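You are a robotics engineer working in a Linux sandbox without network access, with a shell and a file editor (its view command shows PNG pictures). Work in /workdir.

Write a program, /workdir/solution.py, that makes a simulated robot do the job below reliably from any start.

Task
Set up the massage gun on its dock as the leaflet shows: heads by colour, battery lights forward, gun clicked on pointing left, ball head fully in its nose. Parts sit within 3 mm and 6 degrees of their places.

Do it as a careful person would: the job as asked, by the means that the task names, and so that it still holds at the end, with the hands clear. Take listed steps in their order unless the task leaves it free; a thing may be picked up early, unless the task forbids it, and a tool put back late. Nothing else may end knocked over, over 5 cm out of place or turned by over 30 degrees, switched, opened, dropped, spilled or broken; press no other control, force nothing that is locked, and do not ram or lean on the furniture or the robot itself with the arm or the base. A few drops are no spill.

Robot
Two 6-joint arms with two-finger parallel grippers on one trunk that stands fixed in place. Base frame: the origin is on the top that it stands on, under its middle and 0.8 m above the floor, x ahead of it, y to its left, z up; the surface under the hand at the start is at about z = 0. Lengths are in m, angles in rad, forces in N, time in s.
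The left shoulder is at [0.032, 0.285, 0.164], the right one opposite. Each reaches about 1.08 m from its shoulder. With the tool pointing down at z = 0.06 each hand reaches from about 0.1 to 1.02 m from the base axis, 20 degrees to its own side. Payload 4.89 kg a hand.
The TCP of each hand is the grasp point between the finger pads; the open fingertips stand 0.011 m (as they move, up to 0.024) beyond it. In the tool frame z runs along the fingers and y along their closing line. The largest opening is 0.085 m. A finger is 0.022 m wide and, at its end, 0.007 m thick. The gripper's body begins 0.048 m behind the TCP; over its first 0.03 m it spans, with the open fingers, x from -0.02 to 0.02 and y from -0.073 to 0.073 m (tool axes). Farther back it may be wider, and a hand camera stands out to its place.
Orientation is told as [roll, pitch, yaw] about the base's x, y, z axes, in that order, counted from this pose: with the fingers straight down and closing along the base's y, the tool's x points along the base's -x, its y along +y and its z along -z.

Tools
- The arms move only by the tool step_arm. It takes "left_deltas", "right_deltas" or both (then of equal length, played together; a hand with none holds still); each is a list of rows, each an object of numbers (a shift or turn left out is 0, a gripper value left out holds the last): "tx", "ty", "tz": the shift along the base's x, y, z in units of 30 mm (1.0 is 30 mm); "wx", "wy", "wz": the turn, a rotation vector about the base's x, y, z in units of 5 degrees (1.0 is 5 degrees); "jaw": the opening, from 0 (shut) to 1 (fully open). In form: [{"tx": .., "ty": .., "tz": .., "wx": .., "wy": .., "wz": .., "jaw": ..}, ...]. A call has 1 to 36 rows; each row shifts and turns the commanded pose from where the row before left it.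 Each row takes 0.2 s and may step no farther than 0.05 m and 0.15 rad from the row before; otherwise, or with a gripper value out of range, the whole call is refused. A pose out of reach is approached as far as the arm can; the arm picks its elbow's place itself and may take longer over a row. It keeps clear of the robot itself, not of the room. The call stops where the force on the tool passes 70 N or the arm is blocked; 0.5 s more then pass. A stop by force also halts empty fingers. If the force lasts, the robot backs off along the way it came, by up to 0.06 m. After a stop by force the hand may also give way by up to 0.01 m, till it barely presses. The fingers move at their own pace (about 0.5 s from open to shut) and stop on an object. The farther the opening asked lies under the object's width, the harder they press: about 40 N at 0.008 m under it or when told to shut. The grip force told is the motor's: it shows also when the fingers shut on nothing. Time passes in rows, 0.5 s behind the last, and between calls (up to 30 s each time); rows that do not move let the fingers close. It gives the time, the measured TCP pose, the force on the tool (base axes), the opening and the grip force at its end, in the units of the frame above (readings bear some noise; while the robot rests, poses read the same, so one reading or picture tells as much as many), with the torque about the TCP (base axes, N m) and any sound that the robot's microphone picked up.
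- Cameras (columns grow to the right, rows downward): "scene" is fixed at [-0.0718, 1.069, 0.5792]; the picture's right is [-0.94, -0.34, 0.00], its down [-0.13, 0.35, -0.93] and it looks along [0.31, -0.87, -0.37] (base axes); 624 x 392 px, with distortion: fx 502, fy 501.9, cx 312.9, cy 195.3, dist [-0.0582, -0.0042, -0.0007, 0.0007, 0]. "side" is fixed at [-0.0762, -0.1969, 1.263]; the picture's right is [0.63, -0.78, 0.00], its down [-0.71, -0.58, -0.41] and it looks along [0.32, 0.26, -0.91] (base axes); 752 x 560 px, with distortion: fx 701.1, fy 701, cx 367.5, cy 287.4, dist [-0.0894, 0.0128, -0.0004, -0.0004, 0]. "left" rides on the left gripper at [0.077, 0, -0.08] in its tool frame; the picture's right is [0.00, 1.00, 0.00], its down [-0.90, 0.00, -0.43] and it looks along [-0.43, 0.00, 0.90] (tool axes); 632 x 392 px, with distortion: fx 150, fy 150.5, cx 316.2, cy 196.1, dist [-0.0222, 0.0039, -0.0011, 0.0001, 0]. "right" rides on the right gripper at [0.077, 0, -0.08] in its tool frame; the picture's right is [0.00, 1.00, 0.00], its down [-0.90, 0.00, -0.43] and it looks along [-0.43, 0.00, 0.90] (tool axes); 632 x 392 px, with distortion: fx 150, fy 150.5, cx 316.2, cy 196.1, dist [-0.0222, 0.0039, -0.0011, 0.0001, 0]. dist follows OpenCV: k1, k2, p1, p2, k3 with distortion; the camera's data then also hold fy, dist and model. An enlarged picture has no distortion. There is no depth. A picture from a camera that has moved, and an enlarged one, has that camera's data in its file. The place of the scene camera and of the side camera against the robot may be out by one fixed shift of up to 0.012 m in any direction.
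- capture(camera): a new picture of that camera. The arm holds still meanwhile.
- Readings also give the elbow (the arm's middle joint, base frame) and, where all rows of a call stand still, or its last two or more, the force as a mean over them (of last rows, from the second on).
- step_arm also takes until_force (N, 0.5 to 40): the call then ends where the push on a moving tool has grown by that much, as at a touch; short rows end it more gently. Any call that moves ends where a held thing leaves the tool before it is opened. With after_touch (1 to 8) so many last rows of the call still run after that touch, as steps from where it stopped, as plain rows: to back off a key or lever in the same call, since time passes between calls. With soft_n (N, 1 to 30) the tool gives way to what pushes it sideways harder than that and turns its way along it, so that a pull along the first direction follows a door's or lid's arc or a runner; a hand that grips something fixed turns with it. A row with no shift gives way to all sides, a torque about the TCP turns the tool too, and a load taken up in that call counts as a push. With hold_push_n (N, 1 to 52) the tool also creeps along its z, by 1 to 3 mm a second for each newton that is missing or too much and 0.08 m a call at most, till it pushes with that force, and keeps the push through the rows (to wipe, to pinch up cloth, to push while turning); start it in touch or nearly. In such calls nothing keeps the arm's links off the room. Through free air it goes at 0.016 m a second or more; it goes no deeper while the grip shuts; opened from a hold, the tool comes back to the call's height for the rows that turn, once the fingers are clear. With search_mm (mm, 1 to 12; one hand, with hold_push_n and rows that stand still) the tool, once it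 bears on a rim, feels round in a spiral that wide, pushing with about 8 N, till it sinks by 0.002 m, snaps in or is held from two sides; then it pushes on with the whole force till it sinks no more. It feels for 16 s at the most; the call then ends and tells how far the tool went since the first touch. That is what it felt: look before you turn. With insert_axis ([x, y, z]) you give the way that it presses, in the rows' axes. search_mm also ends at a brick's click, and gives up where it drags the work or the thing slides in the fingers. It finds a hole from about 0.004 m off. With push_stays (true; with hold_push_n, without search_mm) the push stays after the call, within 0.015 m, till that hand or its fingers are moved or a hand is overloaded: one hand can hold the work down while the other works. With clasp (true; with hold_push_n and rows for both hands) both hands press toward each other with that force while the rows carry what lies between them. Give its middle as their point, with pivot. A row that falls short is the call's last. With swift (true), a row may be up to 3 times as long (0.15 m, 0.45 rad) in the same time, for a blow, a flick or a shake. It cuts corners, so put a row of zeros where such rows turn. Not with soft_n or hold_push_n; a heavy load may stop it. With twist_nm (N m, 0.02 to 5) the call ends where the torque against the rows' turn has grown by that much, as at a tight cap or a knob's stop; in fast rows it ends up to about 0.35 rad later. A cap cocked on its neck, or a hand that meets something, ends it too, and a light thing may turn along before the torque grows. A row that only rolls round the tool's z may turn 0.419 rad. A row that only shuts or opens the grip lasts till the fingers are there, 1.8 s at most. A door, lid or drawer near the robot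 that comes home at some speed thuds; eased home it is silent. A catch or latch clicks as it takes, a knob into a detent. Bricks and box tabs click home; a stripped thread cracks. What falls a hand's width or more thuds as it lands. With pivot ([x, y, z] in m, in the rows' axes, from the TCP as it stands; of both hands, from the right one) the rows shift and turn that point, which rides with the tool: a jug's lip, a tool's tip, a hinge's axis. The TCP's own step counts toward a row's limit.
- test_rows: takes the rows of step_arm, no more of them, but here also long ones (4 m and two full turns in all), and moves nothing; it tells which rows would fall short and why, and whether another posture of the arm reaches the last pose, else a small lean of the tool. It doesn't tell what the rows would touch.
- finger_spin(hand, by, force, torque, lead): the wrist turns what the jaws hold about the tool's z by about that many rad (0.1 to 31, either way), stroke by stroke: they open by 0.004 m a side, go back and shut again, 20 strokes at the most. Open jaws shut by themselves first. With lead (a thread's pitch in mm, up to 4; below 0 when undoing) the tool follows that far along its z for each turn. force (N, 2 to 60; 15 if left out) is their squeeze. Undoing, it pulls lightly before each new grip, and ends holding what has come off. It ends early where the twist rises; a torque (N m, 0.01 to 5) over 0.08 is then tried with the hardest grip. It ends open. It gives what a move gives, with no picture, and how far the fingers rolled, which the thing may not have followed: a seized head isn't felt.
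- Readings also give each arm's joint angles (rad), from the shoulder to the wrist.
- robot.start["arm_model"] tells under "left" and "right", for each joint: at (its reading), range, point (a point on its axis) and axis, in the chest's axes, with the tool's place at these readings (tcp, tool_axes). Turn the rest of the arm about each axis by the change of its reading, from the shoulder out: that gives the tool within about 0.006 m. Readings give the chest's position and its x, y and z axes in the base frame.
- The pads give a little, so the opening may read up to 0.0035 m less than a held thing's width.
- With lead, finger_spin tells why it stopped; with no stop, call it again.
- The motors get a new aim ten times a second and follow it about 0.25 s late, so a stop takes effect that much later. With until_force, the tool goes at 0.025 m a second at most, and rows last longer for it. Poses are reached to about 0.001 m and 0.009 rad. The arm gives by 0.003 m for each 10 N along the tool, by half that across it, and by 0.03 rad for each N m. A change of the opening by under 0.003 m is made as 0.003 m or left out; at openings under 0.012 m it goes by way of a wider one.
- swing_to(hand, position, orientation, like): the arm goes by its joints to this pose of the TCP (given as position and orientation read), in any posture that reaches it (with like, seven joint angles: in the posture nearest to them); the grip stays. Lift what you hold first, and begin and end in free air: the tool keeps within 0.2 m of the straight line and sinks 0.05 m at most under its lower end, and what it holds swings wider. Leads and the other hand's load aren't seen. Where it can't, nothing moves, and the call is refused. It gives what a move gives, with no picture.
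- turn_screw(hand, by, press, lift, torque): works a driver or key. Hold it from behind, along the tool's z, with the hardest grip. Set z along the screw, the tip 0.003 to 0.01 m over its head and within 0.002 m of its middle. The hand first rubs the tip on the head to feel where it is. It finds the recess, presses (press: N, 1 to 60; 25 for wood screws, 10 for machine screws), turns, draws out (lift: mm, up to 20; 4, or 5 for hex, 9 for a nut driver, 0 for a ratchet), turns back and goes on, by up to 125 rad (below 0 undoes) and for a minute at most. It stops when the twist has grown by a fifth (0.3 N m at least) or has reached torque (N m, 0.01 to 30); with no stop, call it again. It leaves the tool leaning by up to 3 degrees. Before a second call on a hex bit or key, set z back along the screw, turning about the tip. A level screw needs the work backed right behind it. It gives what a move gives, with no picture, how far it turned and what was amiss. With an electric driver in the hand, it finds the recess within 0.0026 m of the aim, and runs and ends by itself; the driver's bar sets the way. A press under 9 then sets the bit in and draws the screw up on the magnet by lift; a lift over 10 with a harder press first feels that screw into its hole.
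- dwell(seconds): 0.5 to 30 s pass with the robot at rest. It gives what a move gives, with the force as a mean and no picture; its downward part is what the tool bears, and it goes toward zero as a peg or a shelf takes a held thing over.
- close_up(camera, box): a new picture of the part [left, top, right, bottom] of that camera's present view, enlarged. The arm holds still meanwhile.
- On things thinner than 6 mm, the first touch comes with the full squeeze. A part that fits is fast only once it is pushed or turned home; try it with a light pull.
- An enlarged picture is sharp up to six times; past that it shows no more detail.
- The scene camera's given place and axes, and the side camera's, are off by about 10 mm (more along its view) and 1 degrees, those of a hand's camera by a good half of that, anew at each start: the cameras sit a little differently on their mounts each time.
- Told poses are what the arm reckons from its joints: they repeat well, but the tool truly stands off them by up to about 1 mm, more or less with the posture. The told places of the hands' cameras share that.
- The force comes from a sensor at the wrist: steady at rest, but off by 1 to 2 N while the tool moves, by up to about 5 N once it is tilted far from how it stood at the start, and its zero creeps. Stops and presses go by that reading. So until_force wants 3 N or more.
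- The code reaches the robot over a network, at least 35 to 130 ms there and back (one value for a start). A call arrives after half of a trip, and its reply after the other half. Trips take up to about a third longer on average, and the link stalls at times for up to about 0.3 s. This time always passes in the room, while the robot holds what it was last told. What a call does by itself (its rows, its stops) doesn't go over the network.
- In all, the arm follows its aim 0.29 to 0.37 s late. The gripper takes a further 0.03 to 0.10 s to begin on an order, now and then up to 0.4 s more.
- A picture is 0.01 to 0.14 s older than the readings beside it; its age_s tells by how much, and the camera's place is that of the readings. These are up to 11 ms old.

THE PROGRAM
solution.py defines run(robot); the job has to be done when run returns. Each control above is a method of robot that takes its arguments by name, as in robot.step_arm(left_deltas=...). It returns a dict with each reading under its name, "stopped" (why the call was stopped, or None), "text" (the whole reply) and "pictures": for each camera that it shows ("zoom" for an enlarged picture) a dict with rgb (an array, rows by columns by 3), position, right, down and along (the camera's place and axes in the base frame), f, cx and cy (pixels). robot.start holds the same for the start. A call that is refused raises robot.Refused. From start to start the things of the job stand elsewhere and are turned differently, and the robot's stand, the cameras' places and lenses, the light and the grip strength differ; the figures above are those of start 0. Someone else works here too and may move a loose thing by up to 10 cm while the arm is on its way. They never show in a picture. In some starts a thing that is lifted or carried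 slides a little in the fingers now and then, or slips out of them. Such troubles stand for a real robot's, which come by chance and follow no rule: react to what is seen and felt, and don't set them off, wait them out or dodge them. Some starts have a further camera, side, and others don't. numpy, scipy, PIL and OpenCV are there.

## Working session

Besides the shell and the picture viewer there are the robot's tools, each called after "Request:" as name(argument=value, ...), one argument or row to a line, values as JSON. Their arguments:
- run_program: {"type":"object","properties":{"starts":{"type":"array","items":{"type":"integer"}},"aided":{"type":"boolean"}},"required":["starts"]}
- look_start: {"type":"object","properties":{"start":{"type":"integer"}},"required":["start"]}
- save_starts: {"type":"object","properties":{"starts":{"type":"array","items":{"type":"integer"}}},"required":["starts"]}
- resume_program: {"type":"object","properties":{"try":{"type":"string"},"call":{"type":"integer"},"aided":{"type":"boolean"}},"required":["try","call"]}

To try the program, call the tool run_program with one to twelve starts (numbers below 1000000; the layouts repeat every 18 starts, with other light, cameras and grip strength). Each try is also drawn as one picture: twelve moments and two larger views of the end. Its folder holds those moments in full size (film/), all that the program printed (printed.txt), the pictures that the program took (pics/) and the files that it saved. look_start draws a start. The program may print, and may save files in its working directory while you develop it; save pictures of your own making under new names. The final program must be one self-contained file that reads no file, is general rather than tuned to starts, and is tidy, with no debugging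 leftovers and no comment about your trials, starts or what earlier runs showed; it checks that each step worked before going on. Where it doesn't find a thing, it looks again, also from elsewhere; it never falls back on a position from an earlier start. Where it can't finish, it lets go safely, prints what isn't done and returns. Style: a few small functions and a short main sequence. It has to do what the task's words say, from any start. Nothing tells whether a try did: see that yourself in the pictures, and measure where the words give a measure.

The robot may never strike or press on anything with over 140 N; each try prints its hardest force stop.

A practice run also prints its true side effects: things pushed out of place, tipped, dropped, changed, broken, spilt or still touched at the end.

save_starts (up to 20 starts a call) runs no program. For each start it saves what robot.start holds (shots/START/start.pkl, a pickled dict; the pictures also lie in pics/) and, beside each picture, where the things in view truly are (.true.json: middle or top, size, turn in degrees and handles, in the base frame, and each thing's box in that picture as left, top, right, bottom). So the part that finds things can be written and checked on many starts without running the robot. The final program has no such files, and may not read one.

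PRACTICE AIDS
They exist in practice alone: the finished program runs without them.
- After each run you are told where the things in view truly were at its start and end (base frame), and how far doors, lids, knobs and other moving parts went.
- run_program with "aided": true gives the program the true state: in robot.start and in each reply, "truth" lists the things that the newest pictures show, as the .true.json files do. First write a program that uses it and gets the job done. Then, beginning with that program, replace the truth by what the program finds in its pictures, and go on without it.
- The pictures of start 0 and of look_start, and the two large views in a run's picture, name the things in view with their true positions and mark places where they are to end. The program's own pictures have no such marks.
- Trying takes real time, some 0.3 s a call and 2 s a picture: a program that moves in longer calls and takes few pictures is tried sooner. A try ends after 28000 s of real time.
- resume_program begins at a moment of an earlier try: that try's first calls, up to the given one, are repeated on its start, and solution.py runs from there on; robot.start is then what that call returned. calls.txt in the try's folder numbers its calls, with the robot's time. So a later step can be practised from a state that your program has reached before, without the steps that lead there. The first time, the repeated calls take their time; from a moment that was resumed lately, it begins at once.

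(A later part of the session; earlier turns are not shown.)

```bash
cd /workdir && cat src/c_see.py src/d_find.py
```

```text
# ---------------------------------------------------------------- seeing

PAINTS = {'red': (358, 12, 0.45), 'orange': (23, 10, 0.6), 'yellow': (47, 10, 0.5), 'green': (130, 35, 0.3),
          'blue': (212, 18, 0.38), 'purple': (268, 25, 0.27), 'pink': (335, 13, 0.35), 'wood': (32, 16, 0.22)}


def likeness(rgb, colour):
    """From 0 to 1, how well pixels match a colour."""
    hsv = cv2.cvtColor(rgb.reshape(-1, 1, 3), cv2.COLOR_RGB2HSV).reshape(rgb.shape)
    hue, saturation, value = np.moveaxis(hsv, -1, 0)
    if colour == 'black':
        return ramp(value, 0.45, 0.3) * ramp(saturation * value, 0.1, 0.05)
    if colour not in PAINTS:
        return ramp(saturation, 0.6, 0.4) * ramp(value, 0.12, 0.25)
    centre, spread, least = PAINTS[colour]
    off = np.abs((hue - centre + 180) % 360 - 180)
    return ramp(off, spread + 3, spread - 3) * ramp(saturation, least - 0.08, least + 0.08) * ramp(value, 0.08, 0.16)


def border(colour, inside, outside):
    """From 0 to 1, how well pairs of pixels could lie on either side of the outline of something of that colour."""
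    like = likeness(inside, 'red' if colour == 'spike' else colour)
    if colour == 'black':
        return np.maximum(like, 0.2) * ramp(outside.max(-1) / (inside.max(-1) + 1e-3), 1.0, 1.25)
    if colour == 'grey':
        return likeness(outside, 'wood') * (1 - likeness(inside, 'wood'))
    return like * (1 - likeness(outside, colour)) if colour in PAINTS else like


class Camera:
    """What has been learnt of a hand camera: its mounting error and colour cast."""

    def __init__(self):
        self.error = np.zeros(6)
        self.gains = np.ones(3, np.float32)


class View:
    """An enlarged picture of a target, with the spheres of the fingers that stand in it."""

    def __init__(self, picture, camera, target, fingers):
        axes = Rotation.from_matrix(np.c_[picture['right'], picture['down'], picture['along']]).as_matrix()
        self.told, self.camera, self.target, self.fingers = pose(picture['position'], axes), camera, target, fingers
        self.focal, self.centre = picture['f'], np.array([picture['cx'], picture['cy']])
        self.raw = cv2.GaussianBlur(picture['rgb'].astype(np.float32) / 255, (0, 0), 0.7)
        self.size = np.array(self.raw.shape[1::-1])

    @property
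    def pose(self):
        return self.told @ nudge(self.camera.error)

    def project(self, points):
        place = self.pose
        local = (points - place[:3, 3]) @ place[:3, :3]
        return local[..., :2] * (self.focal / np.maximum(local[..., 2:], 1e-3)) + self.centre

    def pixels_per_mm(self, point):
        return self.focal * MM / max((inverse(self.pose) @ np.r_[point, 1])[2], 0.03)

    def shows(self, pixels, margin=1):
        return np.all((pixels >= margin) & (pixels <= self.size - 1 - margin), -1)

    def sees(self, points):
        """Whether points lie in the picture and not behind the fingers."""
        eye = self.pose[:3, 3]
        rays, centres = unit(points - eye), self.fingers[:, :3] - eye
        along = np.clip(rays @ centres.T, 0, length(points - eye)[..., None])
        misses = np.sum(centres ** 2, -1) - 2 * along * (rays @ centres.T) + along ** 2
        return self.shows(self.project(points), 4) & np.all(misses > (self.fingers[:, 3] + MM) ** 2, -1)

    def colours(self, pixels):
        pixels = pixels.astype(np.float32)
        return cv2.remap(self.raw, pixels, None, cv2.INTER_LINEAR, borderMode=cv2.BORDER_REPLICATE) * self.camera.gains


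def outline(corners, poses, view, count, sides):
    """Evenly spread points of a solid's outline at each pose: own coordinates, pixels, normals, spacing."""
    turn = np.linspace(0, 2 * np.pi, sides, endpoint=False)
    pixels = view.project(carry(poses, corners)).astype(np.float32)
    first = (np.float32([np.cos(turn), np.sin(turn)]).T @ pixels.swapaxes(1, 2)).argmax(-1)
    second, row = np.roll(first, -1, 1), np.arange(len(poses))[:, None]
    sides = pixels[row, second] - pixels[row, first]
    ends = np.cumsum(length(sides), 1)
    along = (np.arange(count) + 0.5) / count * ends[:, -1:]
    side = (along[..., None] > ends[:, None, :-1]).sum(-1)
    share = ((ends[row, side] - along) / np.maximum(length(sides[row, side]), 1e-6))[..., None]
    points = corners[first[row, side]] * share + corners[second[row, side]] * (1 - share)
    return points, view.project(carry(poses, points)), unit(sides[row, side])[..., ::-1] * [1, -1], ends[:, -1] / count


def edges_near(view, colour, pixels, normals, reach):
    """Along each normal, the offset in pixels of the likeliest edge of the colour, and its strength."""
    offsets = np.arange(-reach - 3, reach + 4)
    rgb = view.colours(pixels[:, None] + normals[:, None] * offsets[:, None])
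    level = np.sqrt(rgb + 0.01)
    slope = length(level[:, 4:-2] - level[:, 2:-4])
    gate = border(colour, rgb[:, :-6], rgb[:, 6:])
    peaks = slope >= ndimage.maximum_filter1d(slope, 3, axis=1)
    peaks[:, [0, -1]] = False
    strength = peaks * gate * slope ** 2 / (slope ** 2 + 0.035 ** 2)
    best = np.clip((strength * np.exp(-0.7 * (offsets[3:-3] / reach) ** 2)).argmax(1), 1, 2 * reach - 1)
    row = np.arange(len(best))
    before, at, after = (slope[row, best + k] for k in (-1, 0, 1))
    return best - reach + np.clip(0.5 * (after - before) / (2 * at - before - after + 1e-9), -1, 1), strength[row, best]


class Match:
    """The visible outline of a thing in one view, paired with the edges found near it."""

    def __init__(self, solids, place, view, others, reach_mm):
        self.view, eye, rows = view, view.pose[:3, 3], []
        self.scale = view.pixels_per_mm(place[:3, 3])
        reach = int(reach_mm * self.scale) + 3
        covers = [(solid, place) for solid in solids] + list(others)
        for solid in solids:
            count = int(np.clip(1600 * length(solid.high - solid.low), 16, 160))
            points, pixels, normals, spacing = (a[0] for a in outline(solid.corners, place[None], view, count, 72))
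            seen = view.sees(carry(place, points)) & ~hidden(eye, carry(place, points), [c for c in covers if c[0] is not solid])
            for twin in (s for s in solids if s is not solid and s.colour == solid.colour):
                seen &= ~twin.hides(*carry(inverse(place), eye[None]), beyond(eye, place, points))
            if seen.any():
                offset, strength = edges_near(view, solid.colour, pixels[seen], normals[seen], reach)
                goal = np.sum(pixels[seen] * normals[seen], -1) + offset
                rows.append(np.c_[points[seen], normals[seen], goal, strength, np.full(len(goal), spacing / self.scale)])
        rows = np.vstack(rows + [np.zeros((0, 8))])
        self.points, self.normals, (self.goal, self.strength, self.span) = rows[:, :3], rows[:, 3:5], rows[:, 5:].T

    def misfit(self, place):
        """How far in mm each outline point lies from its edge."""
        return (np.sum(self.view.project(carry(place, self.points)) * self.normals, -1) - self.goal) / self.scale

    def matched(self, place):
        """How many mm of the outline lie on an edge."""
        return np.sum(self.span * ramp(self.strength, 0.1, 0.4) * (abs(self.misfit(place)) < 0.6 + 0.6 / self.scale))


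def beyond(eye, place, points):
    """The points, in own coordinates, moved farther along their lines of sight."""
    return 2 * points - carry(inverse(place), eye[None])


def hidden(eye, points, covers):
    out = np.zeros(len(points), bool)
    for solid, place in covers:
        local = carry(inverse(place), np.vstack([eye, points]))
        rays = unit(local[1:] - local[0])
        near = length(np.cross(rays, solid.middle - local[0])) < length(solid.high - solid.middle)
        if near.any():
            out[near] |= solid.hides(local[0], local[1:][near])
    return out


def settle(residuals, weights, start, spread, softness):
    """Robust least squares on residuals in mm, with a prior of the given spread around zero."""
    state = np.array(start, float)
    for _ in range(3):
        now = residuals(state)
        slopes = np.array([residuals(state + step) - now for step in 1e-5 * np.eye(len(state))]).T / 1e-5
        trust = slopes.T * weights / (1 + (now / softness) ** 2) ** 2
        state -= np.linalg.solve(trust @ slopes + np.diag(spread ** -2.0), trust @ now + state / spread ** 2)
    return state


def about(frame, steps):
    """The motion(s) given by a shift and a turn in a frame's own axes."""
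    return frame @ nudge(steps) @ inverse(frame)


def weights(matches):
    return np.concatenate([match.strength * match.span * min(match.scale, 2.5) for match in matches]) / 4


class Fit:
    """A thing's pose, moved from a guess till its outline lies on edges; spread tells how freely, in the frame's axes."""

    def __init__(self, thing, guess, views, others, spread, frame=None, reaches=(4, 2, 1)):
        frame = pose(thing.centre(guess)) if frame is None else frame
        state = np.zeros(6)
        for reach in reaches:
            matches = [Match(thing.solids, about(frame, state) @ guess, view, others, reach) for view in views]
            state = settle(lambda s: np.concatenate([m.misfit(about(frame, s) @ guess) for m in matches]),
                           weights(matches), state, spread, 0.3 + 0.6 * reach)
        self.place = about(frame, state) @ guess
        self.visible = sum(match.span.sum() for match in matches)
        self.matched = sum(match.matched(self.place) for match in matches)
        self.share, self.merit = self.matched / (self.visible + 1e-9), self.matched / (self.visible + 100)


def play(shift, turn):
    """A spread of so many mm and degrees."""
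    return np.r_[np.ones(3) * shift * MM, np.ones(3) * np.radians(turn)]

# ---------------------------------------------------------------- finding

DICE = np.random.default_rng(0)
RESTING = np.concatenate(spin('z', np.arange(0, 360, 12))[:, None] @ [pose(), *SIDEWAYS @ spin('z', [0, 90, 180, 270])])
ANYHOW = pose(axes=Rotation.random(400, random_state=0).as_matrix())
STANDING = play(3, (0.03, 0.03, 6))


def resemblance(thing, places, views, reach_mm):
    """For each pose, roughly how many mm of the thing's outline part its colours from their surroundings."""
    total = np.zeros(len(places))
    for view, solid in itertools.product(views, thing.solids):
        scale = view.pixels_per_mm(thing.centre(places).mean(0))
        _, pixels, normals, spacing = outline(solid.rough, places, view, 14, 16)
        depth = np.minimum(reach_mm * scale, spacing[:, None, None])
        inside, outside = view.colours(pixels - normals * depth), view.colours(pixels + normals * reach_mm * scale)
        edges = border(solid.colour, inside, outside) * ramp(length(np.sqrt(inside) - np.sqrt(outside)), 0.02, 0.1)
        total += np.sum(edges * view.shows(pixels), 1) * spacing / scale
    return total


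def breed(thing, places, views, spread, frame=None, reaches=(6, 4.5, 3, 2, 1.5), kept=16):
    """Improves guesses by chance changes, keeping the best of each round, and gives the very best."""
    for reach in reaches:
        places = places[np.argsort(-resemblance(thing, places, views, reach))[:kept]]
        parents = np.repeat(places, 12, 0)
        frames = pose(thing.centre(parents)) if frame is None else frame
        steps = DICE.normal(size=(len(parents), 6)) * spread * reach / reaches[0]
        places = np.concatenate([places, about(frames, steps) @ parents])
    return places[resemblance(thing, places, views, reaches[-1]).argmax()]


def blobs(solid, views, points):
    """For each point, how much the views show there a patch of the solid's colour and thickness."""
    votes, voters = np.zeros((2, len(points)))
    for view in views:
        rgb, pixels, scale = view.raw * view.camera.gains, view.project(points), view.pixels_per_mm(view.target)
        paint = likeness(rgb, solid.colour)
        if solid.colour == 'black':
            paint *= ramp(rgb.max(-1), 0.45, 0.12)
        blur = 0.3 * min(solid.high - solid.low) / MM * scale
        paint = cv2.GaussianBlur(paint, (0, 0), blur) - cv2.GaussianBlur(paint, (0, 0), 3 * blur)
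        paint = np.sqrt(cv2.dilate(paint, np.ones((int(4 * scale) | 1,) * 2)).clip(0))
        shown = view.shows(pixels)
        votes[shown] += paint[tuple(pixels[shown].round().astype(int).T[::-1])]
        voters += shown
    return votes / (voters + 0.7) * (voters > 1)


def peaks(votes, points, count=12):
    """The middles of the clusters of points with the most votes."""
    order = np.argsort(-votes)[:40000]
    for _ in range(count):
        if len(order) and votes[order[0]] > 0.4 * votes.max() > 0:
            near = length(points[order] - points[order[0]]) < 0.035
            yield np.average(points[order[near]], 0, ramp(votes[order[near]] / votes[order[0]], 0.7, 1))
            order = order[~near]


def lit(place, views):
    """From 0 to 1, how clearly the battery's lights show where this pose puts them; a half if no view faces that side."""
    lamps = carry(place, LIGHTS)
    facing = [view for view in views if angle(-place[:3, 1], view.pose[:3, 3] - lamps[0]) < 78 and view.sees(lamps).all()]
    return max((likeness(view.colours(view.project(lamps[None])), 'green').mean() for view in facing), default=0.5)


def polish(thing, guess, views, others):
    """The best fit from a guess and from those of its turns that look much the same; plumb, if that fits as well."""
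    fit = Fit(thing, guess, views, others, play(10, 20))
    turns = {ROUND: [], 5: [24, 48], 2: [90], 1: [90, 180, 270] if thing is BATTERY else []}[thing.fold]
    twins = [Fit(thing, fit.place @ spin('z', turn), views, others, play(10, 20)) for turn in turns]
    fit = max([fit] + twins, key=lambda fit: fit.merit + (lit(fit.place, views) if thing is BATTERY else 0))
    if angle(fit.place[:3, 2], UP) > 8:
        if thing.fold == ROUND:
            fit.place = fit.place @ spin('z', np.degrees(np.arctan2(fit.place[2, 1], fit.place[2, 0])))
        return fit
    plumb = pose(thing.centre(fit.place)) @ spin('z', heading(fit.place)) @ pose(-thing.middle)
    return max(Fit(thing, plumb, views, others, STANDING), fit, key=lambda other: other.merit - 0.07 * (other is fit))


def guesses(thing, point):
    """Sets of poses with the thing's first solid near the point, and how each may vary: resting on the board, or anyhow."""
    places = pose(point) @ np.concatenate([RESTING, ANYHOW]) @ pose(-thing.solids[0].middle)
    heights = carry(places, thing.corners)[..., 2].min(1) - BOARD_TOP
    resting = (abs(heights) < 0.025) & (np.arange(len(places)) < len(RESTING))
    return [(shifted(places, -heights[:, None] * UP)[resting], play((4, 4, 1), (0, 0, 8))),
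            (places[heights > -0.02], play(3, 10))]


def find(thing, views, points, others, hints):
    """The fit of a part that lies anyhow at one of the hinted or other points, or None."""
    fits = []
    for point in itertools.chain(hints, peaks(blobs(thing.solids[0], views, points), points)):
        near = sorted((view for view in views if view.sees(point[None])[0]), key=lambda view: length(view.target - point))
        fits += [polish(thing, breed(thing, places, near[:6], spread), near[:9], others)
                 for places, spread in guesses(thing, point) if len(places) and len(near) > 1]
        if any(fit.merit > 0.58 for fit in fits):
            break
    return max(fits, key=lambda fit: fit.merit, default=None)


def find_level(thing, views, height, xs, ys, yaws):
    """The fit of the dock or the board, which lie level at a known height."""
    grid = np.array(list(itertools.product(xs, ys, [height], [0], [0], np.radians(yaws))))
    guess = breed(thing, nudge(grid), views, play((6, 6, 0), (0, 0, 3)), reaches=(8, 6, 4, 3))
    return Fit(thing, guess, views, [], play((10, 10, 5), (0.5, 0.5, 5)))


def calibrate(camera, views, dock, others):
    """Learns a camera's mounting error and colour cast from its views of the dock. Gives the dock's pose, or None."""
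    def misfits(state):
        camera.error = state[:6]
        return np.concatenate([match.misfit(dock @ nudge(state[6:])) for match in matches])

    around = np.arange(-0.024, 0.025, 0.008)
    fits = {view: find_level(DOCK, [view], dock[2, 3], dock[0, 3] + around, dock[1, 3] + around, [heading(dock)])
            for view in views}
    places = {view: fit.place for view, fit in fits.items() if fit.share > 0.7 and fit.matched > 700}
    if len(places) < 4:
        return None
    blank = MM * np.array([(x, y, 0) for x in (-45, 0, 45) for y in (-74, -17, 45, 122)])
    white = [view.colours(view.project(carry(place[None], blank)))[0, view.sees(carry(place, blank))]
             for view, place in places.items()]
    camera.gains *= 0.8 / np.median(np.vstack(white), 0)
    state, spread = np.r_[camera.error, np.zeros(6)], np.r_[play(10, 1), play((30, 30, 0.05), (0.01, 0.01, 10))]
    for reach, softness in ((2, 20), (2, 2), (1, 0.8), (1, 0.5)):
        matches = [Match(DOCK.solids, place, view, others, reach) for view, place in places.items()]
        state = settle(misfits, weights(matches), state, spread, softness)
        camera.error, found = state[:6], dock @ nudge(state[6:])
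        places = dict.fromkeys(places, found)
    if sum(match.matched(found) > 0.8 * match.span.sum() for match in matches) >= 4:
        return found
    camera.error = np.zeros(6)
    return None
```

```bash
cd /workdir && cat src/e_reach.py src/f_plan.py src/g_hand.py
```

```text
# ---------------------------------------------------------------- reach and clearance

DOWN = np.diag([-1.0, 1.0, -1.0, 1.0])
SHOULDER = np.array([0.06, 0.42, 0.164])
OUTERMOST = 0.9  # At a greater bearing the low housing of the shoulder swings over the board.
LENS = pose([0.077, 0, -0.08], [[0, -0.903, -0.43], [1, 0, 0], [0, -0.43, 0.903]])
ROOMY = 0.025


def fingertip(opening):
    """How far the fingertips stand beyond the TCP."""
    return 23.5 * MM - 13 * MM * (np.asarray(opening) / 0.085) ** 2.6


def gripper(opening, width=None):
    """Spheres (x, y, z, radius) that cover the gripper while it moves between two openings, in the tool frame."""
    pad, tip = opening / 2 / MM, fingertip(width or opening) / MM
    groups = [((-7.2, 0, 7.2), (pad + 3.8,), (tip - 3.8, tip - 10), 4), ((-4, 4), (pad + 7.5,), tip - np.r_[15:40:8], 7.5),
              ((0,), (pad + 21,), (tip - 52,), 14), ((-9, 9), (pad + 11,), (tip - 52,), 10),
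              ((-5, 5), (pad + 8, pad + 31), (tip - 68,), 15),
              ((0,), (10, 32, 54), (-69,), 21), ((55, 82), (4,), (-101,), 24), ((-37,), (10,), (-97, -112), 21)]
    return MM * np.array([(x, y * sign, z, radius) for xs, ys, zs, radius in groups
                          for x, y, z, sign in itertools.product(xs, ys, zs, (1, -1))])


def posture(side, tools):
    """For tool poses: spheres along the arm, its bearing, the last joint's angle and the margin of reach."""
    mirror = np.array([1, side, 1])
    across, ahead = tools[..., :3, 0] * mirror, tools[..., :3, 2] * mirror
    wrist = tools[..., :3, 3] * mirror - 0.242 * ahead - SHOULDER
    span = length(wrist[..., :2])
    bearing = np.arctan2(wrist[..., 1], wrist[..., 0]) + np.arcsin(0.134 / np.maximum(span, 0.134))
    outward = np.stack([np.cos(bearing), np.sin(bearing), 0 * bearing], -1)
    inward = np.cross(outward, UP)
    link = unit(np.cross(inward, ahead))
    second = wrist - 0.1 * link
    first = second - 0.134 * inward
    out, reach = np.sum(first * outward, -1), length(first)
    lift = np.arctan2(first[..., 2], out) + np.arccos(np.clip((0.425 ** 2 + reach ** 2 - 0.392 ** 2) / (0.85 * reach), -1, 1))
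    elbow = 0.425 * (np.cos(lift)[..., None] * outward + np.sin(lift)[..., None] * UP)
    roll = np.arctan2(np.sum(np.cross(link, across) * ahead, -1), -np.sum(link * across, -1))
    links = [(0.138 * inward, elbow + 0.138 * inward, 0.06), (elbow, first, 0.052), (first, second, 0.05),
             (second - 0.015 * link, wrist, 0.047), (wrist - 0.015 * ahead, wrist + 0.125 * ahead, 0.043)]
    spheres = np.stack([np.insert((a + (b - a) * share + SHOULDER) * mirror, 3, radius, -1)
                        for a, b, radius in links for share in np.linspace(0, 1, 5)], -2)
    margins = [span - 0.17, out - 0.06, reach - 0.17, 0.812 - reach, 0.15 * (3 - abs(roll)), -0.25 - ahead[..., 2],
               0.5 * (OUTERMOST - bearing)]
    return spheres, bearing, roll, np.min(margins, 0)


def placed(poses, spheres):
    centres = carry(poses, spheres[..., :3])
    return np.concatenate([centres, np.broadcast_to(spheres[..., 3:], centres.shape[:-1] + (1,))], -1)


def clearance(spheres, obstacles):
    """The least gap, up to ROOMY, between each set of spheres and the (solid, pose) obstacles."""
    gaps = np.full(spheres.shape[:-2], ROOMY)
    lows, highs = (spheres[..., :3] - spheres[..., 3:]).min(-2), (spheres[..., :3] + spheres[..., 3:]).max(-2)
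    for solid, place in obstacles:
        corners = carry(place, solid.corners)
        near = np.maximum(lows - corners.max(0), corners.min(0) - highs).max(-1) < gaps
        local, radii = (spheres[near][..., :3] - place[:3, 3]) @ place[:3, :3], spheres[near][..., 3]
        each = np.maximum(local - solid.high, solid.low - local).max(-1) - radii
        close = each < gaps[near][:, None]
        each[close] = solid.distance(local[close]) - radii[close]
        gaps[near] = np.minimum(gaps[near], each.min(-1))
    return gaps


def parking(side):
    return shifted(DOWN, [0.46, 0.63 * side, 0.41])


def hub(side, height):
    """A point where the hand can take almost any attitude."""
    return np.array([0.38, 0.1 * side, height])


@functools.cache
def fixtures(side):
    """The mast and the other arm at its parking place, as obstacles."""
    spheres = np.vstack([posture(-side, parking(-side))[0], placed(parking(-side), gripper(0.085))])
    rays = unit(np.array([ray for ray in itertools.product((-1, 0, 1), repeat=3) if any(ray)]))
    skins = spheres[:, None, :3] + (spheres[:, None, 3:] + 0.045) * rays
    return [(solid, pose()) for solid in [MAST] + [Solid(None, np.vstack(skin)) for skin in np.split(skins, [5, 15])]]


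def leeway(side, tools, spheres, obstacles):
    """The clearance of the arm and of spheres that ride with the tool; below zero, too, where a pose is out of reach."""
    arm, _, _, margin = posture(side, tools)
    spheres = np.concatenate([arm, placed(tools, spheres)], -2)
    upper_arm = length(spheres[:, 12::2, None, :3] - arm[:, None, :5, :3]) - spheres[:, 12::2, None, 3]
    gaps = np.minimum(margin, upper_arm.min((1, 2)) - 0.085) / 2
    within = gaps > 0
    for group in np.split(spheres[within], [1, 10, 25], 1)[1:]:
        gaps[within] = np.minimum(gaps[within], clearance(group, obstacles + fixtures(side)))
    return gaps


def upright(lean, yaw):
    """The tool pointing down, turned by yaw degrees and then leant by a level rotation vector."""
    return pose(axes=Rotation.from_rotvec(lean).as_matrix()) @ spin('z', yaw) @ DOWN


def sweep(side, start, end, stride=0.035):
    """Tool poses on the straight way from start to end, turning the way round that the wrist allows."""
    ends = np.stack([start, end])
    leans = unit(np.cross(-UP, ends[:, :3, 2])) * np.radians(angle(-UP, ends[:, :3, 2]))[:, None]
    yaws = heading(inverse(upright(leans, 0) @ DOWN) @ ends @ DOWN)
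    _, bearing, roll, _ = posture(side, ends)
    yaws[1] += 360 * np.round((side * np.degrees(np.diff(roll + bearing)[0]) - np.diff(yaws)[0]) / 360)
    turn = np.radians(abs(yaws[1] - yaws[0])) + length(leans[1] - leans[0])
    share = np.linspace(0, 1, 2 + int(max(apart(start, end)[0] / stride, turn / 0.13)))[1:]
    mix = np.c_[1 - share, share]
    return shifted(upright(mix @ leans, mix @ yaws), mix @ ends[:, :3, 3])



# ---------------------------------------------------------------- planning

GAP = 4 * MM
BACK = pose([0, 0, -0.06])
Move = collections.namedtuple('Move', 'cost hand start grasp width goal')


@functools.cache
def grips(thing):
    """The tool poses, in a thing's frame, in which the fingers can take it; their widths and their costs."""
    rows, own = [], [(solid, pose()) for solid in thing.solids]
    ranks = list(dict.fromkeys(width for _, width in thing.holds))
    pitch, flip, depth = np.array(list(itertools.product(range(0, 360, 15), (0, 180), (3, 8, 14, 20)))).T
    for line, width in thing.holds:
        tools = line @ spin('y', pitch) @ DOWN @ spin('z', flip) @ pose(np.outer(depth * MM - fingertip(width), UP))
        free = clearance(placed(tools, gripper(width)), own) > -MM
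        for back in (0, 0.015, 0.03):
            free &= clearance(placed(tools @ pose(-back * UP), gripper(width + 2 * GAP)), own) > 3 * MM
        costs = abs(depth - 12) / 4 + tools[:, 2, 0] + ranks.index(width) + abs(line[0, 3]) / 0.01
        rows.append((tools[free], np.full(free.sum(), width), costs[free]))
    return [np.concatenate(column) for column in zip(*rows)]


@functools.cache
def bulk(thing):
    """Spheres that fill a thing."""
    axes = [np.arange(-thing.radius, thing.radius, thing.radius / 6) + middle for middle in thing.middle]
    points = np.array(list(itertools.product(*axes)))
    depths = -np.min([solid.distance(points) for solid in thing.solids], 0)
    corners = np.vstack([solid.rough[::2] for solid in thing.solids])
    return np.vstack([np.c_[points, depths][depths > 2 * MM], np.insert(corners, 3, 0, 1)])


def effort(hand, tools, widths, obstacles, wanted=True):
    """How awkward it is to take or leave something at each tool pose, more so after mishaps; infinite if impossible."""
    leans = angle(tools[..., :3, 2], -UP)
    gaps = np.where(wanted & (leans < 64), ROOMY, 0.0)
    for width, way in itertools.product(np.unique(widths), (tools, tools @ pose(-0.025 * UP), tools @ BACK, shifted(tools, 0.03 * UP))):
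        left = (gaps > MM) & (widths == width)
        gaps[left] = np.minimum(gaps[left], leeway(hand.side, way[left], gripper(width + 2 * GAP, width), obstacles))
    rolls = posture(hand.side, tools)[2]
    ill_luck = sum((off < 0.03) * ramp(turned, 60, 0) for off, turned in (apart(tools, tool) for tool in hand.mishaps))
    return np.where(gaps > MM, leans / 15 + 7 * ramp(gaps, 0.012, 0) ** 2 + 0.2 * abs(rolls) + ill_luck, np.inf)


def rests(bench, thing):
    """Poses in which a thing can be left on a free part of the board, the roomiest first."""
    rolls = {BALL: [0], GUN: [90, -90], BATTERY: [0, 90, 180, 270], HEADS[-1]: [0, 90]}.get(thing, [90])
    attitudes = [SIDEWAYS @ spin('z', roll) for roll in rolls] + [pose()] * (thing in (BATTERY, GUN))
    turns = np.concatenate(spin('z', np.arange(0, 360, 30))[:, None] @ attitudes)
    turns = shifted(turns, np.c_[-thing.centre(turns)[:, :2], -carry(turns, thing.corners)[..., 2].min(1)])
    spots = MM * np.array([(x, y, 0) for x in (-70, -25, 20, 70) for y in (-240, -205, 205, 240)])
    places = bench.places[BOARD] @ np.concatenate(pose(spots)[:, None] @ turns)
    standing = [item for item in bench.obstacles(thing) if item[0] not in (BOARD.solids[0], KEEP_OUT[0])]
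    gaps = clearance(placed(places, bulk(thing)), standing)
    unsteady = (thing is GUN) * places[:, 2, 2]
    order = np.argsort(unsteady - gaps + 0.01 * DICE.random(len(gaps)))
    return places[order][gaps[order] > 0.01]


def transfers(bench, thing, starts, goals):
    """For each goal, the least awkward move to it from one of the starts."""
    (grasps, widths, costs), obstacles, moves = grips(thing), bench.obstacles(thing), []
    for hand in bench.hands:
        picks = effort(hand, starts[:, None] @ grasps, widths, obstacles) + costs + (hand is not bench.hand)
        totals = picks.min(0) + effort(hand, goals[:, None] @ grasps, widths, obstacles, np.isfinite(picks.min(0)))
        moves.append([Move(total[grip], hand, starts[picks[:, grip].argmin()], grasps[grip], widths[grip], goal)
                      for goal, total, grip in zip(goals, totals, totals.argmin(1))])
    return [cheapest(pair) for pair in zip(*moves)]


def cheapest(moves):
    return min(moves, key=lambda move: move.cost, default=Move(np.inf, *[None] * 5))


def plan(bench, thing):
    """The next move of a part: into its seat, or to a rest from where that goes much more easily."""
    starts, seats = bench.places[thing] @ thing.alike, bench.seat(thing) @ thing.alike
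    best = cheapest(transfers(bench, thing, starts, seats))
    places = rests(bench, thing) if best.cost > 20 else []
    for first in range(0, len(places), 60):
        there, on = (transfers(bench, thing, ends, places[first:first + 60]) for ends in (starts, seats))
        best = cheapest([best] + [a._replace(cost=a.cost + b.cost) for a, b in zip(there, on)])
        if best.cost < 26 + first / 10:
            break
    return best



def way_round(bench, part):
    """For a part that has no plan: a thing to move away, the part itself or a neighbour of it or its seat, and the move."""
    seats, ends = bench.seat(part) @ part.alike, part.centre(np.array([bench.places[part], bench.seat(part)]))
    gaps = {other: length(other.centre(bench.places[other]) - ends).min() - other.radius for other in bench.loose()}
    seat_free = cheapest(transfers(bench, part, seats, seats[:1])).cost < np.inf
    for thing in sorted(gaps, key=lambda other: -1 if other is part else gaps[other])[not seat_free:4]:
        places = rests(bench, thing)
        places = places[length(thing.centre(places)[:, None] - ends).min(1) > 0.12][:120]
        if gaps[thing] < 0.08 and len(places):
            move = cheapest(transfers(bench, thing, bench.places[thing] @ thing.alike, places))
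            if move.cost < np.inf:
                return thing, move
    raise Trouble(f'the fingers cannot get at the {part.name}')
# ---------------------------------------------------------------- moving

class Hand:
    """One arm with its gripper and its camera."""

    def __init__(self, robot, name):
        self.robot, self.name, self.side = robot, name, 1 if name == 'left' else -1
        self.reply, self.camera = robot.start, Camera()
        self.load, self.clicked, self.mishaps = np.zeros((0, 4)), False, []

    def read(self, key):
        return self.reply[f'{self.name}_{key}']

    @property
    def pose(self):
        return pose(self.read('position'), Rotation.from_euler('xyz', self.read('orientation')).as_matrix()) @ DOWN

    @property
    def spheres(self):
        return np.vstack([gripper(self.read('width')), self.load])

    def call(self, control, **arguments):
        try:
            reply = control(**arguments)
        except self.robot.Refused as refusal:
            raise Trouble(f'the robot refused: {refusal}') from refusal
        self.clicked |= any(sound in str(reply.get('heard')) for sound in ('snap', 'click'))
        return reply

    def send(self, rows, **options):
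        """Plays rows, and tells whether something stopped the hand."""
        for first in range(0, len(rows), 36):
            self.reply = self.call(self.robot.step_arm, **{f'{self.name}_deltas': rows[first:first + 36]}, **options)
            if self.reply['stopped']:
                return True
        return False

    def rows(self, poses):
        poses = np.concatenate([[self.pose], poses])
        turns = Rotation.from_matrix(poses[1:, :3, :3] @ poses[:-1, :3, :3].swapaxes(1, 2)).as_rotvec()
        steps = np.c_[np.diff(poses[:, :3, 3], axis=0) / 0.03, np.degrees(turns) / 5]
        return [dict(zip(('tx', 'ty', 'tz', 'wx', 'wy', 'wz'), step)) for step in steps.tolist()]

    def route(self, stops, stride=0.035):
        """The poses of the straight ways through the stops, with a halt at each."""
        ways = [sweep(self.side, a, b, stride) for a, b in zip([self.pose] + stops, stops)]
        return np.concatenate([np.concatenate([way, way[-1:]]) for way in ways])

    def go(self, *stops, within=2 * MM):
        """Moves through free air, and makes sure of having arrived. Where it meets something it goes a little way back."""
        for way in (list(stops), [stops[-1]], [stops[-1]]):
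            route = self.route(way)
            if self.send(self.rows(route)):
                why, passed = self.reply['stopped'], route[:apart(route, self.pose)[0].argmin()]
                if len(passed) and 'left the tool' not in why:
                    self.send(self.rows(self.route(list(passed[:-4:-1]))))
                raise Trouble(f'the {self.name} hand was stopped: {why}')
            off, turned = apart(self.pose, stops[-1])
            if off < within and turned < 300 * within or off > 0.015:
                break
        if off > within + 2 * MM or turned > 300 * within + 1.5:
            raise Trouble(f'the {self.name} hand fell short of its aim')

    def feel(self, target, force, stride=5 * MM):
        """Moves straight on till the target or a touch, and tells how far short it ended."""
        self.send(self.rows(sweep(self.side, self.pose, target, stride)), until_force=force)
        return apart(self.pose, target)[0]

    def exits(self, end, obstacles):
        """The poses straight up, back and inward from a pose that bring the hand no closer to anything: cost, gap, pose."""
        lines, spheres = unit(np.array([UP, -end[:3, 2], hub(self.side, 0.45) - end[:3, 3]])), self.spheres
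        poses = shifted(end, lines[:, None] * np.arange(0, 0.37, 0.015)[:, None])
        gaps = np.array([leeway(self.side, line, spheres, obstacles) for line in poses])
        clear = np.minimum.accumulate(gaps, 1) > min(gaps[0, 0], 5 * MM) - 3 * MM
        lowest = (placed(poses, spheres)[..., 2] - spheres[:, 3]).min(-1)
        costs = apart(poses, end)[0] * [[1], [1.5], [2]] + ramp(lowest, 0.125, 0) / 2
        clear[1:, 0], clear[:, np.arange(25) % 3 > 0] = False, False
        return list(zip(costs[clear], gaps[clear], poses[clear]))

    def way(self, target, obstacles):
        """The stops of a clear way to the target: out into the open, across and in again; or None."""
        start, best, widest = self.pose, None, 0
        choices = itertools.product(self.exits(start, obstacles), self.exits(target, obstacles), (0, 0.3))
        for (_, gap_a, a), (_, gap_b, b), detour in sorted(choices, key=lambda c: c[0][0] + c[1][0] + c[2]):
            if min(gap_a, gap_b) > widest + 2 * MM:
                turns = sweep(self.side, a, b)[:, :3, :3]
                stops = [a] + [pose(hub(self.side, max(a[2, 3], b[2, 3])), turns[len(turns) // 2])] * bool(detour) + [b]
                crossing = np.concatenate([sweep(self.side, *leg, 0.015) for leg in itertools.pairwise(stops)])
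                gap = min(gap_a, leeway(self.side, crossing, self.spheres, obstacles).min())
                if gap > widest + 2 * MM:
                    legs = itertools.pairwise([start, *stops, target])
                    best, widest = [stop for before, stop in legs if sum(apart(before, stop)) > MM] or [target], gap
            if widest > 0.02:
                break
        return best

    def travel(self, target, obstacles):
        way = self.way(target, obstacles)
        if not way:
            raise Trouble(f'the {self.name} hand has no clear way')
        self.go(*way)

    def jaws(self, opening):
        self.send([{'jaw': float(np.clip(opening / 0.085, 0, 1))}, {}])
        return self.read('width')

    def snap(self, centre, radius):
        """An enlarged picture of what lies within the radius of a point."""
        x, y, z = carry(inverse(self.pose @ LENS), centre[None])[0]
        middle = np.array([316, 196]) + 150 * np.array([x, y]) / max(z, 0.03)
        half = np.clip(150 * radius / max(z, 0.03), 33, 196) * np.array([316 / 196, 1])
        middle = np.clip(middle, half, [632, 392] - half)
        reply = self.call(self.robot.close_up, camera=self.name, box=np.r_[middle - half, middle + half].astype(int).tolist())
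        fingers = gripper(self.read('width'))
        return View(reply['pictures']['zoom'], self.camera, centre, placed(self.pose, fingers[fingers[:, 2] > -0.09]))

    def look(self, centre, radius, distance, slant, bearing, obstacles, yaw=None):
        """Takes a picture of a place from a direction, or from as near to that direction as the arm gets."""
        grid = itertools.product((slant, 0.7 * slant, 0.3 * slant), (0, -25, 25, -50, 50), (0, 0.06), range(-180, 180, 30))
        slants, turns, extra, yaws = np.array(list(grid)).T
        tools = upright(np.radians(slants)[:, None] * spin('z', bearing + turns)[:, :3, 1], yaws)
        tools = shifted(tools, centre - (distance + extra)[:, None] * tools[:, :3, 2] - (tools @ LENS)[:, :3, 3])
        twist = abs(posture(self.side, tools)[2] - posture(self.side, self.pose)[2]) if yaw is None \
            else -8 * np.cos(np.radians(yaws - yaw))
        cost = angle(tools[:, :3, 2], tools[0, :3, 2]) + 100 * extra + 3 * twist
        free = leeway(self.side, tools, self.spheres, obstacles) > 0.02
        for tool in tools[free][np.argsort(cost[free])][:20]:
            if way := self.way(tool, obstacles):
                with contextlib.suppress(Trouble):
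                    self.go(*way, within=0.01)
                    return [self.snap(centre, radius)]
                break
        return []
```

```bash
cd /workdir && cat src/h_bench.py src/i_job.py
```

```text
# ---------------------------------------------------------------- keeping track

STATIONS = [(0, 30, -120, -110), (0, 30, -20, 0), (0, 0, 0, 110),
            (0.23, 35, 180, 180), (0.23, 35, 90, 180), (0.23, 35, 0, 0), (0.23, 35, -100, 0)]
HAUNTS = MM * np.array([(x, y, 40) for x in (0, -170, 120) for y in (0, -200, 200, -380, 380)])
SPACE = MM * np.mgrid[-280:190:7, -480:480:7, -4:185:7].reshape(3, -1).T


class Bench:
    """The two hands, and where the things were last seen. One hand works while the other is parked."""

    def __init__(self, robot):
        self.hands = [Hand(robot, 'left'), Hand(robot, 'right')]
        self.hand, self.places, self.traces = self.hands[0], {}, {}
        self.seated, self.lost, self.clicked = set(), set(), False

    def solids(self, *without):
        return [(solid, place) for thing, place in self.places.items() if thing not in without for solid in thing.solids]

    def obstacles(self, *without):
        return self.solids(*without) + [(solid, self.places[BOARD]) for solid in KEEP_OUT]

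    def wary(self):
        """The obstacles for a hand that looks about, and can't be sure where the loose parts are."""
        return self.obstacles() + [(UNSEEN, self.places[BOARD])]

    def seat(self, part):
        return self.places[DOCK] @ part.seat

    def use(self, hand):
        if hand is not self.hand:
            self.hand.travel(parking(self.hand.side), self.wary())
        self.hand = hand
        return hand

    def note(self, thing, place):
        """Records where a thing is; the seated parts go along with the dock."""
        motion = place @ inverse(self.places[thing])
        for rider in {thing} | (self.seated if thing is DOCK else set()):
            self.places[rider] = motion @ self.places[rider]

    def forget(self, part):
        if part in self.places:
            self.traces[part] = carry(self.places.pop(part), part.solids[0].middle[None])
        self.seated.discard(part)

    def confirm(self, thing, views, spread, held=()):
        """Whether the views show a thing close to where it should be; if so its place is refined."""
        fit = Fit(thing, self.places[thing], views, self.solids(thing) + list(held), spread)
        if fit.share > 0.45 and fit.matched > 40:
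            self.note(thing, fit.place)
            return True
        return False

    def loose(self):
        return [part for part in PARTS if part in self.places and part not in self.seated]

    def review(self, parts, views):
        """Forgets those of the parts that the views show to be gone, and tells whether there were any."""
        fits = {part: Fit(part, self.places[part], views, self.solids(part), play(2, 3), reaches=(3, 1)) for part in parts}
        gone = [part for part, fit in fits.items() if fit.share < 0.3 and fit.visible > 3 * part.radius / MM]
        for part in gone:
            self.forget(part)
        return bool(gone)

    def identify(self, views):
        """Finds in the views what it can of the parts whose places aren't known."""
        for part in (part for part in PARTS if part not in self.places):
            points = carry(self.places[BOARD], SPACE)
            points = points[clearance(np.insert(points, 3, 0, 1)[:, None], self.solids()) > 4 * MM]
            fit = find(part, views, points, self.solids(), self.traces.get(part, []))
            if fit and fit.merit > 0.5:
                self.places[part] = fit.place
                self.lost.discard(part)

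    def look_round(self, centre, radius, bearings, slant=35):
        """Views of a place from several sides."""
        if centre[1] * self.hand.side < -0.15:
            self.use(self.hands[int(centre[1] < 0)])
        return [view for bearing in bearings
                for view in self.hand.look(centre, radius, 0.17 + radius, slant, bearing, self.wary())]

    def search(self, wanted):
        """Looks for a part where it was last, then farther and farther away; others that have moved turn up on the way."""
        haunts = carry(self.places[BOARD], HAUNTS)
        near = self.traces.get(wanted, haunts)[0]
        for centre in [np.r_[near[:2], 0.05], *haunts[np.argsort(length(haunts - near))]]:
            views = self.look_round(centre, 0.16, (180, 90, 0, -90))
            self.review(self.loose(), views)
            self.identify(views)
            if wanted in self.places:
                return
        self.lost.add(wanted)
        raise Trouble(f'the {wanted.name} is nowhere to be seen')

    def follow_dock(self, views, held=()):
        """Refines the dock's place, finding it anew if it has been moved."""
        if not self.confirm(DOCK, views, play((4, 4, 0.3), (0.05, 0.05, 2)), held):
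            x, y = self.places[DOCK][:2, 3, None] + np.arange(-0.12, 0.12, 0.012)
            fit = find_level(DOCK, self.look_round(self.places[DOCK][:3, 3], 0.2, (180, 0)), DOCK_TOP, x, y, range(-40, 41, 10))
            if fit.share > 0.5:
                self.note(DOCK, fit.place)
            raise Trouble('the dock was not seen where it had been')

    def nose(self):
        """The ball head's seat in the gun as the gun was last seen."""
        return self.places[GUN] @ inverse(GUN.seat) @ BALL.seat

    def is_home(self, part):
        """Whether a part was last seen in its seat, into which it can't sink. The gun stands proud till it has clicked."""
        if part not in self.places or part.base not in self.places:
            return False
        if part is BALL and (inverse(self.nose()) @ self.places[part])[2, 3] > 1.6 * MM:
            return False
        place, seats = self.places[part], self.seat(part) @ part.alike
        x, y, z = part.centre(place) - part.centre(seats[0])
        turn = np.min(abs((heading(inverse(seats) @ place) + 180) % 360 - 180)) if part.fold != ROUND else 0
        return length([x, y, max(z, z / 3)]) < (4.5 if part is GUN else 2.8) * MM \
            and angle(place[:3, 2], seats[0, :3, 2]) < 6.6 and turn < 4.2


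def find_board(bench):
    """Raises both hands, and finds the dock and the board from above."""
    left, right = bench.hands
    right.go(shifted(right.pose, UP * max(0.38 - right.pose[2, 3], 0)), parking(right.side))
    left.go(shifted(left.pose, UP * max(0.38 - left.pose[2, 3], 0)))
    for y in (0, 0.2, -0.15):
        left.go(shifted(DOWN, [0.38, y, 0.38]))
        views, around = [left.snap(np.array([0.32, y, 0]), 0.3)], np.arange(-0.18, 0.18, 0.012)
        dock = find_level(DOCK, views, DOCK_TOP, 0.3 + around, y + 1.5 * around, range(-40, 41, 10))
        board = find_level(BOARD, views, BOARD_TOP, dock.place[0, 3] + around, dock.place[1, 3] + around, range(-16, 17, 8))
        if dock.share > 0.7 and board.share > 0.45:
            bench.places.update({DOCK: level(dock.place, DOCK_TOP), BOARD: level(board.place, BOARD_TOP)})
            return
    raise Trouble('the dock is nowhere to be seen')


def survey(bench, hand):
    """Pictures the middle of the board and the hand's own end of it, and calibrates the hand's camera on the dock."""
    bench.use(hand)
    for _ in range(3):
        middle, central, outer = carry(bench.places[BOARD], 0.04 * UP[None])[0], [], []
        for out, slant, bearing, yaw in STATIONS:
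            aim = middle + [0, out * hand.side, 0]
            for view in hand.look(aim, 0.15, 0.32, slant, bearing * hand.side, bench.wary(), yaw * hand.side):
                central.append(hand.snap(middle, 0.15) if out else view)
                outer += [view] * bool(out)
        dock = calibrate(hand.camera, central, bench.places[DOCK], [])
        if dock is not None:
            bench.places[DOCK] = dock
            board = Fit(BOARD, bench.places[BOARD], central + outer, bench.solids(BOARD), play(10, 2), reaches=(12, 6, 3, 1))
            bench.places[BOARD] = level(board.place, BOARD_TOP)
            return central + outer
        with contextlib.suppress(Trouble):
            bench.follow_dock(central[-1:])
    raise Trouble(f'the {hand.name} camera could not be calibrated')


# ---------------------------------------------------------------- handling

PECKS = MM * np.array([(0, 0, 0), (0, 0, 0), (1.6, 0, 0), (-1.6, 0, 0), (0, 1.6, 0), (0, -1.6, 0),
                       (2, 2, 0), (-2, -2, 0), (2, -2, 0), (-2, 2, 0)])
HOVER = 12 * MM


def holding(hand, move):
    return abs(hand.read('width') - move.width + MM) < 4 * MM


def withdraw(hand):
    hand.go(hand.pose @ BACK, within=5 * MM)


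def let_go(hand, move):
    hand.jaws(move.width + 2 * GAP)
    hand.load = np.zeros((0, 4))
    withdraw(hand)


def pick(bench, part, move):
    """Takes a part and lifts it clear, having made sure that it and its neighbours are still where they were."""
    hand, centre = bench.use(move.hand), part.centre(move.start)
    hand.jaws(move.width + 2 * GAP)
    hand.travel(move.start @ move.grasp @ BACK, bench.obstacles())
    bench.note(part, move.start)
    there = bench.confirm(part, [hand.snap(centre, part.radius + 0.015)], play((3, 3, 0.3), (0.1, 0.1, 2)))
    if not there or length(part.centre(bench.places[part]) - centre) > 4 * MM:
        bench.forget(part)
        raise Trouble(f'the {part.name} is not where it was')
    if bench.review(bench.loose(), [hand.snap(centre, 0.15)]):
        raise Trouble(f'something near the {part.name} has moved')
    target, out = bench.places[part] @ move.grasp, way_out(bench, part, move.start)
    hand.go(target @ pose(-0.05 * UP), within=MM)
    missed = hand.feel(target, 6) > 2.5 * MM
    bench.forget(part)
    if missed:
        withdraw(hand)
        raise Trouble(f'the fingers met something on their way to the {part.name}')
    hand.jaws(move.width - 9 * MM)
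    if not holding(hand, move):
        let_go(hand, move)
        raise Trouble(f'the fingers did not close on the {part.name}')
    hand.load = placed(inverse(move.grasp), bulk(part))
    hand.go(shifted(hand.pose, out * (part.depth + HOVER)), within=5 * MM)


def way_out(bench, part, place):
    """The direction in which a part leaves a pose: along its own axis from its seat, else upward."""
    return place[:3, 2] if apart(place, bench.seat(part))[0] < 0.02 else UP


def gauge(bench, part, move, grasp):
    """The tool's pose in the frame of the held part, as the hand's camera shows it."""
    hand, guess = move.hand, move.hand.pose @ inverse(grasp)
    views, frame = [hand.snap(part.centre(guess), part.radius + 0.012)], hand.pose @ pose(0.012 * UP)
    slid = breed(part, np.array([guess] * 16), views, play((6, 0, 6), (0, 12, 0)), frame)
    firm, loose = (Fit(part, start, views, bench.solids(), play((1.5, 1, 1.5), (0.7, 2, 0.7)), frame) for start in (guess, slid))
    fit = loose if loose.merit > firm.merit + 0.08 else firm
    if not holding(hand, move) or fit.share < 0.25:
        raise Trouble(f'the {part.name} has slipped')
    hand.load = placed(inverse(hand.pose) @ fit.place, bulk(part))
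    return inverse(fit.place) @ hand.pose


def aim(bench, part, goal, grasp):
    """Looks afresh at the dock; gives a held part's seat as it now stands, and where the opening that takes it is."""
    hand, on_dock = bench.hand, inverse(bench.places[DOCK]) @ goal
    held = [(solid, hand.pose @ inverse(grasp)) for solid in part.solids]
    bench.follow_dock([hand.snap(np.r_[goal[:2, 3], DOCK_TOP], 0.11)], held)
    goal = bench.places[DOCK] @ on_dock
    if part is not BALL:
        return goal, goal
    if not bench.confirm(GUN, [hand.snap(goal[:3, 3], 0.06)], play(1, (0.1, 0.1, 0.7)), held):
        raise Trouble('the gun was not seen where it had been')
    return goal, bench.nose()


def put(bench, part, move, goal):
    """Brings a held part to a pose, feels it in, trying round about if it lands on a rim, and lets go."""
    hand, grasp, out = move.hand, move.grasp, way_out(bench, part, goal)
    in_nose = part is BALL and out is not UP
    force, beyond = (3, 3 * MM) if in_nose else (6, 4 * MM)
    hand.travel(shifted(goal, out * (part.depth + HOVER)) @ grasp, bench.obstacles())
    for peck in PECKS:
        grasp = gauge(bench, part, move, grasp)
        goal, entry = (goal, goal) if out is UP else aim(bench, part, goal, grasp)
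        target = entry @ pose(peck) @ grasp
        if leeway(hand.side, target[None], gripper(move.width), bench.obstacles())[0] < -MM:
            raise Trouble(f'the {part.name} has slid too far in the fingers')
        hand.go(shifted(target, out * (part.depth + 5 * MM)), within=MM)
        hand.clicked = False
        if hand.feel(shifted(target, -out * beyond), force, MM) < beyond + 5 * MM:
            break
        hand.go(shifted(target, out * (part.depth + HOVER)))
    else:
        raise Trouble(f'the {part.name} would not go in')
    if in_nose:
        hand.feel(shifted(goal, -out * MM) @ grasp, 10, MM)
    bench.clicked |= part is GUN and hand.clicked
    bench.places[part] = entry
    let_go(hand, move)


def press_gun(bench):
    """Presses the gun onto the battery with the shut fingertips till it clicks."""
    tools = bench.places[GUN] @ pose([0, 0, 0.088 + fingertip(0)]) @ spin('z', [0, 90, 180, 270]) @ DOWN
    costs = [effort(hand, tools, np.zeros(4), bench.obstacles(GUN)) + (hand is not bench.hand) for hand in bench.hands]
    side, turn = np.unravel_index(np.argmin(costs), (2, 4))
    hand, tool = bench.use(bench.hands[side]), tools[turn]
    hand.jaws(0)
    hand.travel(shifted(tool, HOVER * UP), bench.obstacles())
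    hand.clicked = False
    hand.feel(shifted(tool, -6 * MM * UP), 4, MM)
    for _ in range(12 if apart(hand.pose, tool)[0] < 4 * MM else 0):
        if not hand.clicked and length(hand.read('contact_force')) < 58:
            hand.send([{'tz': -0.05}, {'tz': -0.05}, {}])
    hand.send([{'tz': 0.3}] * 3)
    bench.clicked = hand.clicked
    withdraw(hand)
    hand.jaws(0.085)


def inspect(bench, part):
    """Looks at a part from two sides, and records whether it sits in its seat."""
    centre = part.centre(bench.places[part])
    views = bench.look_round(centre, 0.115, (180, 70 * np.sign(centre[1] - bench.places[DOCK][1, 3])), 42)
    bench.follow_dock(views)
    bench.seated.discard(part)
    if part is BALL:
        bench.confirm(GUN, views, STANDING)
    there = bench.confirm(part, views, play(3, 6) if part is BALL else STANDING)
    if not there or part is BATTERY and lit(bench.places[part], views) < 0.3:
        bench.forget(part)
    elif bench.is_home(part):
        bench.seated.add(part)
    bench.review(bench.loose(), views)


def look_over(bench):
    """Makes sure that the seated parts are all still there. The battery, half hidden, is there if the gun is."""
    with contextlib.suppress(Trouble):
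        views = bench.look_round(bench.places[DOCK][:3, 3] + [0, 0.02, 0.05], 0.16, (180, -90, 0), 42)
        bench.follow_dock(views)
        bench.review([part for part in PARTS if part in bench.seated and part is not BATTERY], views)


def transfer(bench, part, move):
    """Carries out a move. If the part can't be put down at its goal it goes back to where it was."""
    try:
        pick(bench, part, move)
        put(bench, part, move, move.goal)
    except Trouble:
        move.hand.mishaps += [move.start @ move.grasp, move.goal @ move.grasp]
        if len(move.hand.load):
            set_down(bench, part, move)
        raise
    if not bench.is_home(part):
        bench.forget(part)


def set_down(bench, part, move):
    """Frees the hand: the part goes back to its old place or, failing that, is lowered to where it touches."""
    hand = move.hand
    if holding(hand, move):
        with contextlib.suppress(Trouble):
            put(bench, part, move, move.start)
    if len(hand.load):
        if holding(hand, move):
            hand.feel(shifted(hand.pose, -UP * (hand.pose[2, 3] - 0.035)), 4, 3 * MM)
        let_go(hand, move)
    bench.forget(part)


def is_done(bench, part):
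    return part in bench.seated and (part is not GUN or bench.clicked)


def advance(bench, part):
    """Takes the next step toward having a part in its seat."""
    missing = [other for other in PARTS if other not in bench.places and other not in bench.lost]
    if missing:
        bench.search(missing[0])
    elif part is GUN and GUN in bench.seated:
        press_gun(bench)
        inspect(bench, GUN)
    elif bench.is_home(part):
        inspect(bench, part)
    elif (move := plan(bench, part)).cost < np.inf:
        transfer(bench, part, move)
    else:
        transfer(bench, *way_round(bench, part))


def install(bench, part):
    """Works on a part till it sits in its seat, or too much has gone wrong."""
    for _ in range(12):
        if is_done(bench, part) or part in bench.lost or part.base is not DOCK and not is_done(bench, part.base):
            return
        try:
            advance(bench, part)
        except Trouble as trouble:
            print(f'{part.name}: {trouble}')


def run(robot):
    bench = Bench(robot)
    try:
        find_board(bench)
        bench.identify([view for hand in bench.hands for view in survey(bench, hand)])
        for _ in range(2):
            for part in 2 * HEADS + 2 * [BATTERY, GUN, BALL]:
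                install(bench, part)
            look_over(bench)
            if all(is_done(bench, part) for part in PARTS):
                break
        bench.hand.travel(parking(bench.hand.side), bench.wary())
    except Trouble as trouble:
        print(f'Stopped: {trouble}')
    undone = [part.name for part in PARTS if not is_done(bench, part)]
    print('Not done: ' + ', '.join(undone) if undone else 'The massage gun is set up.')
```

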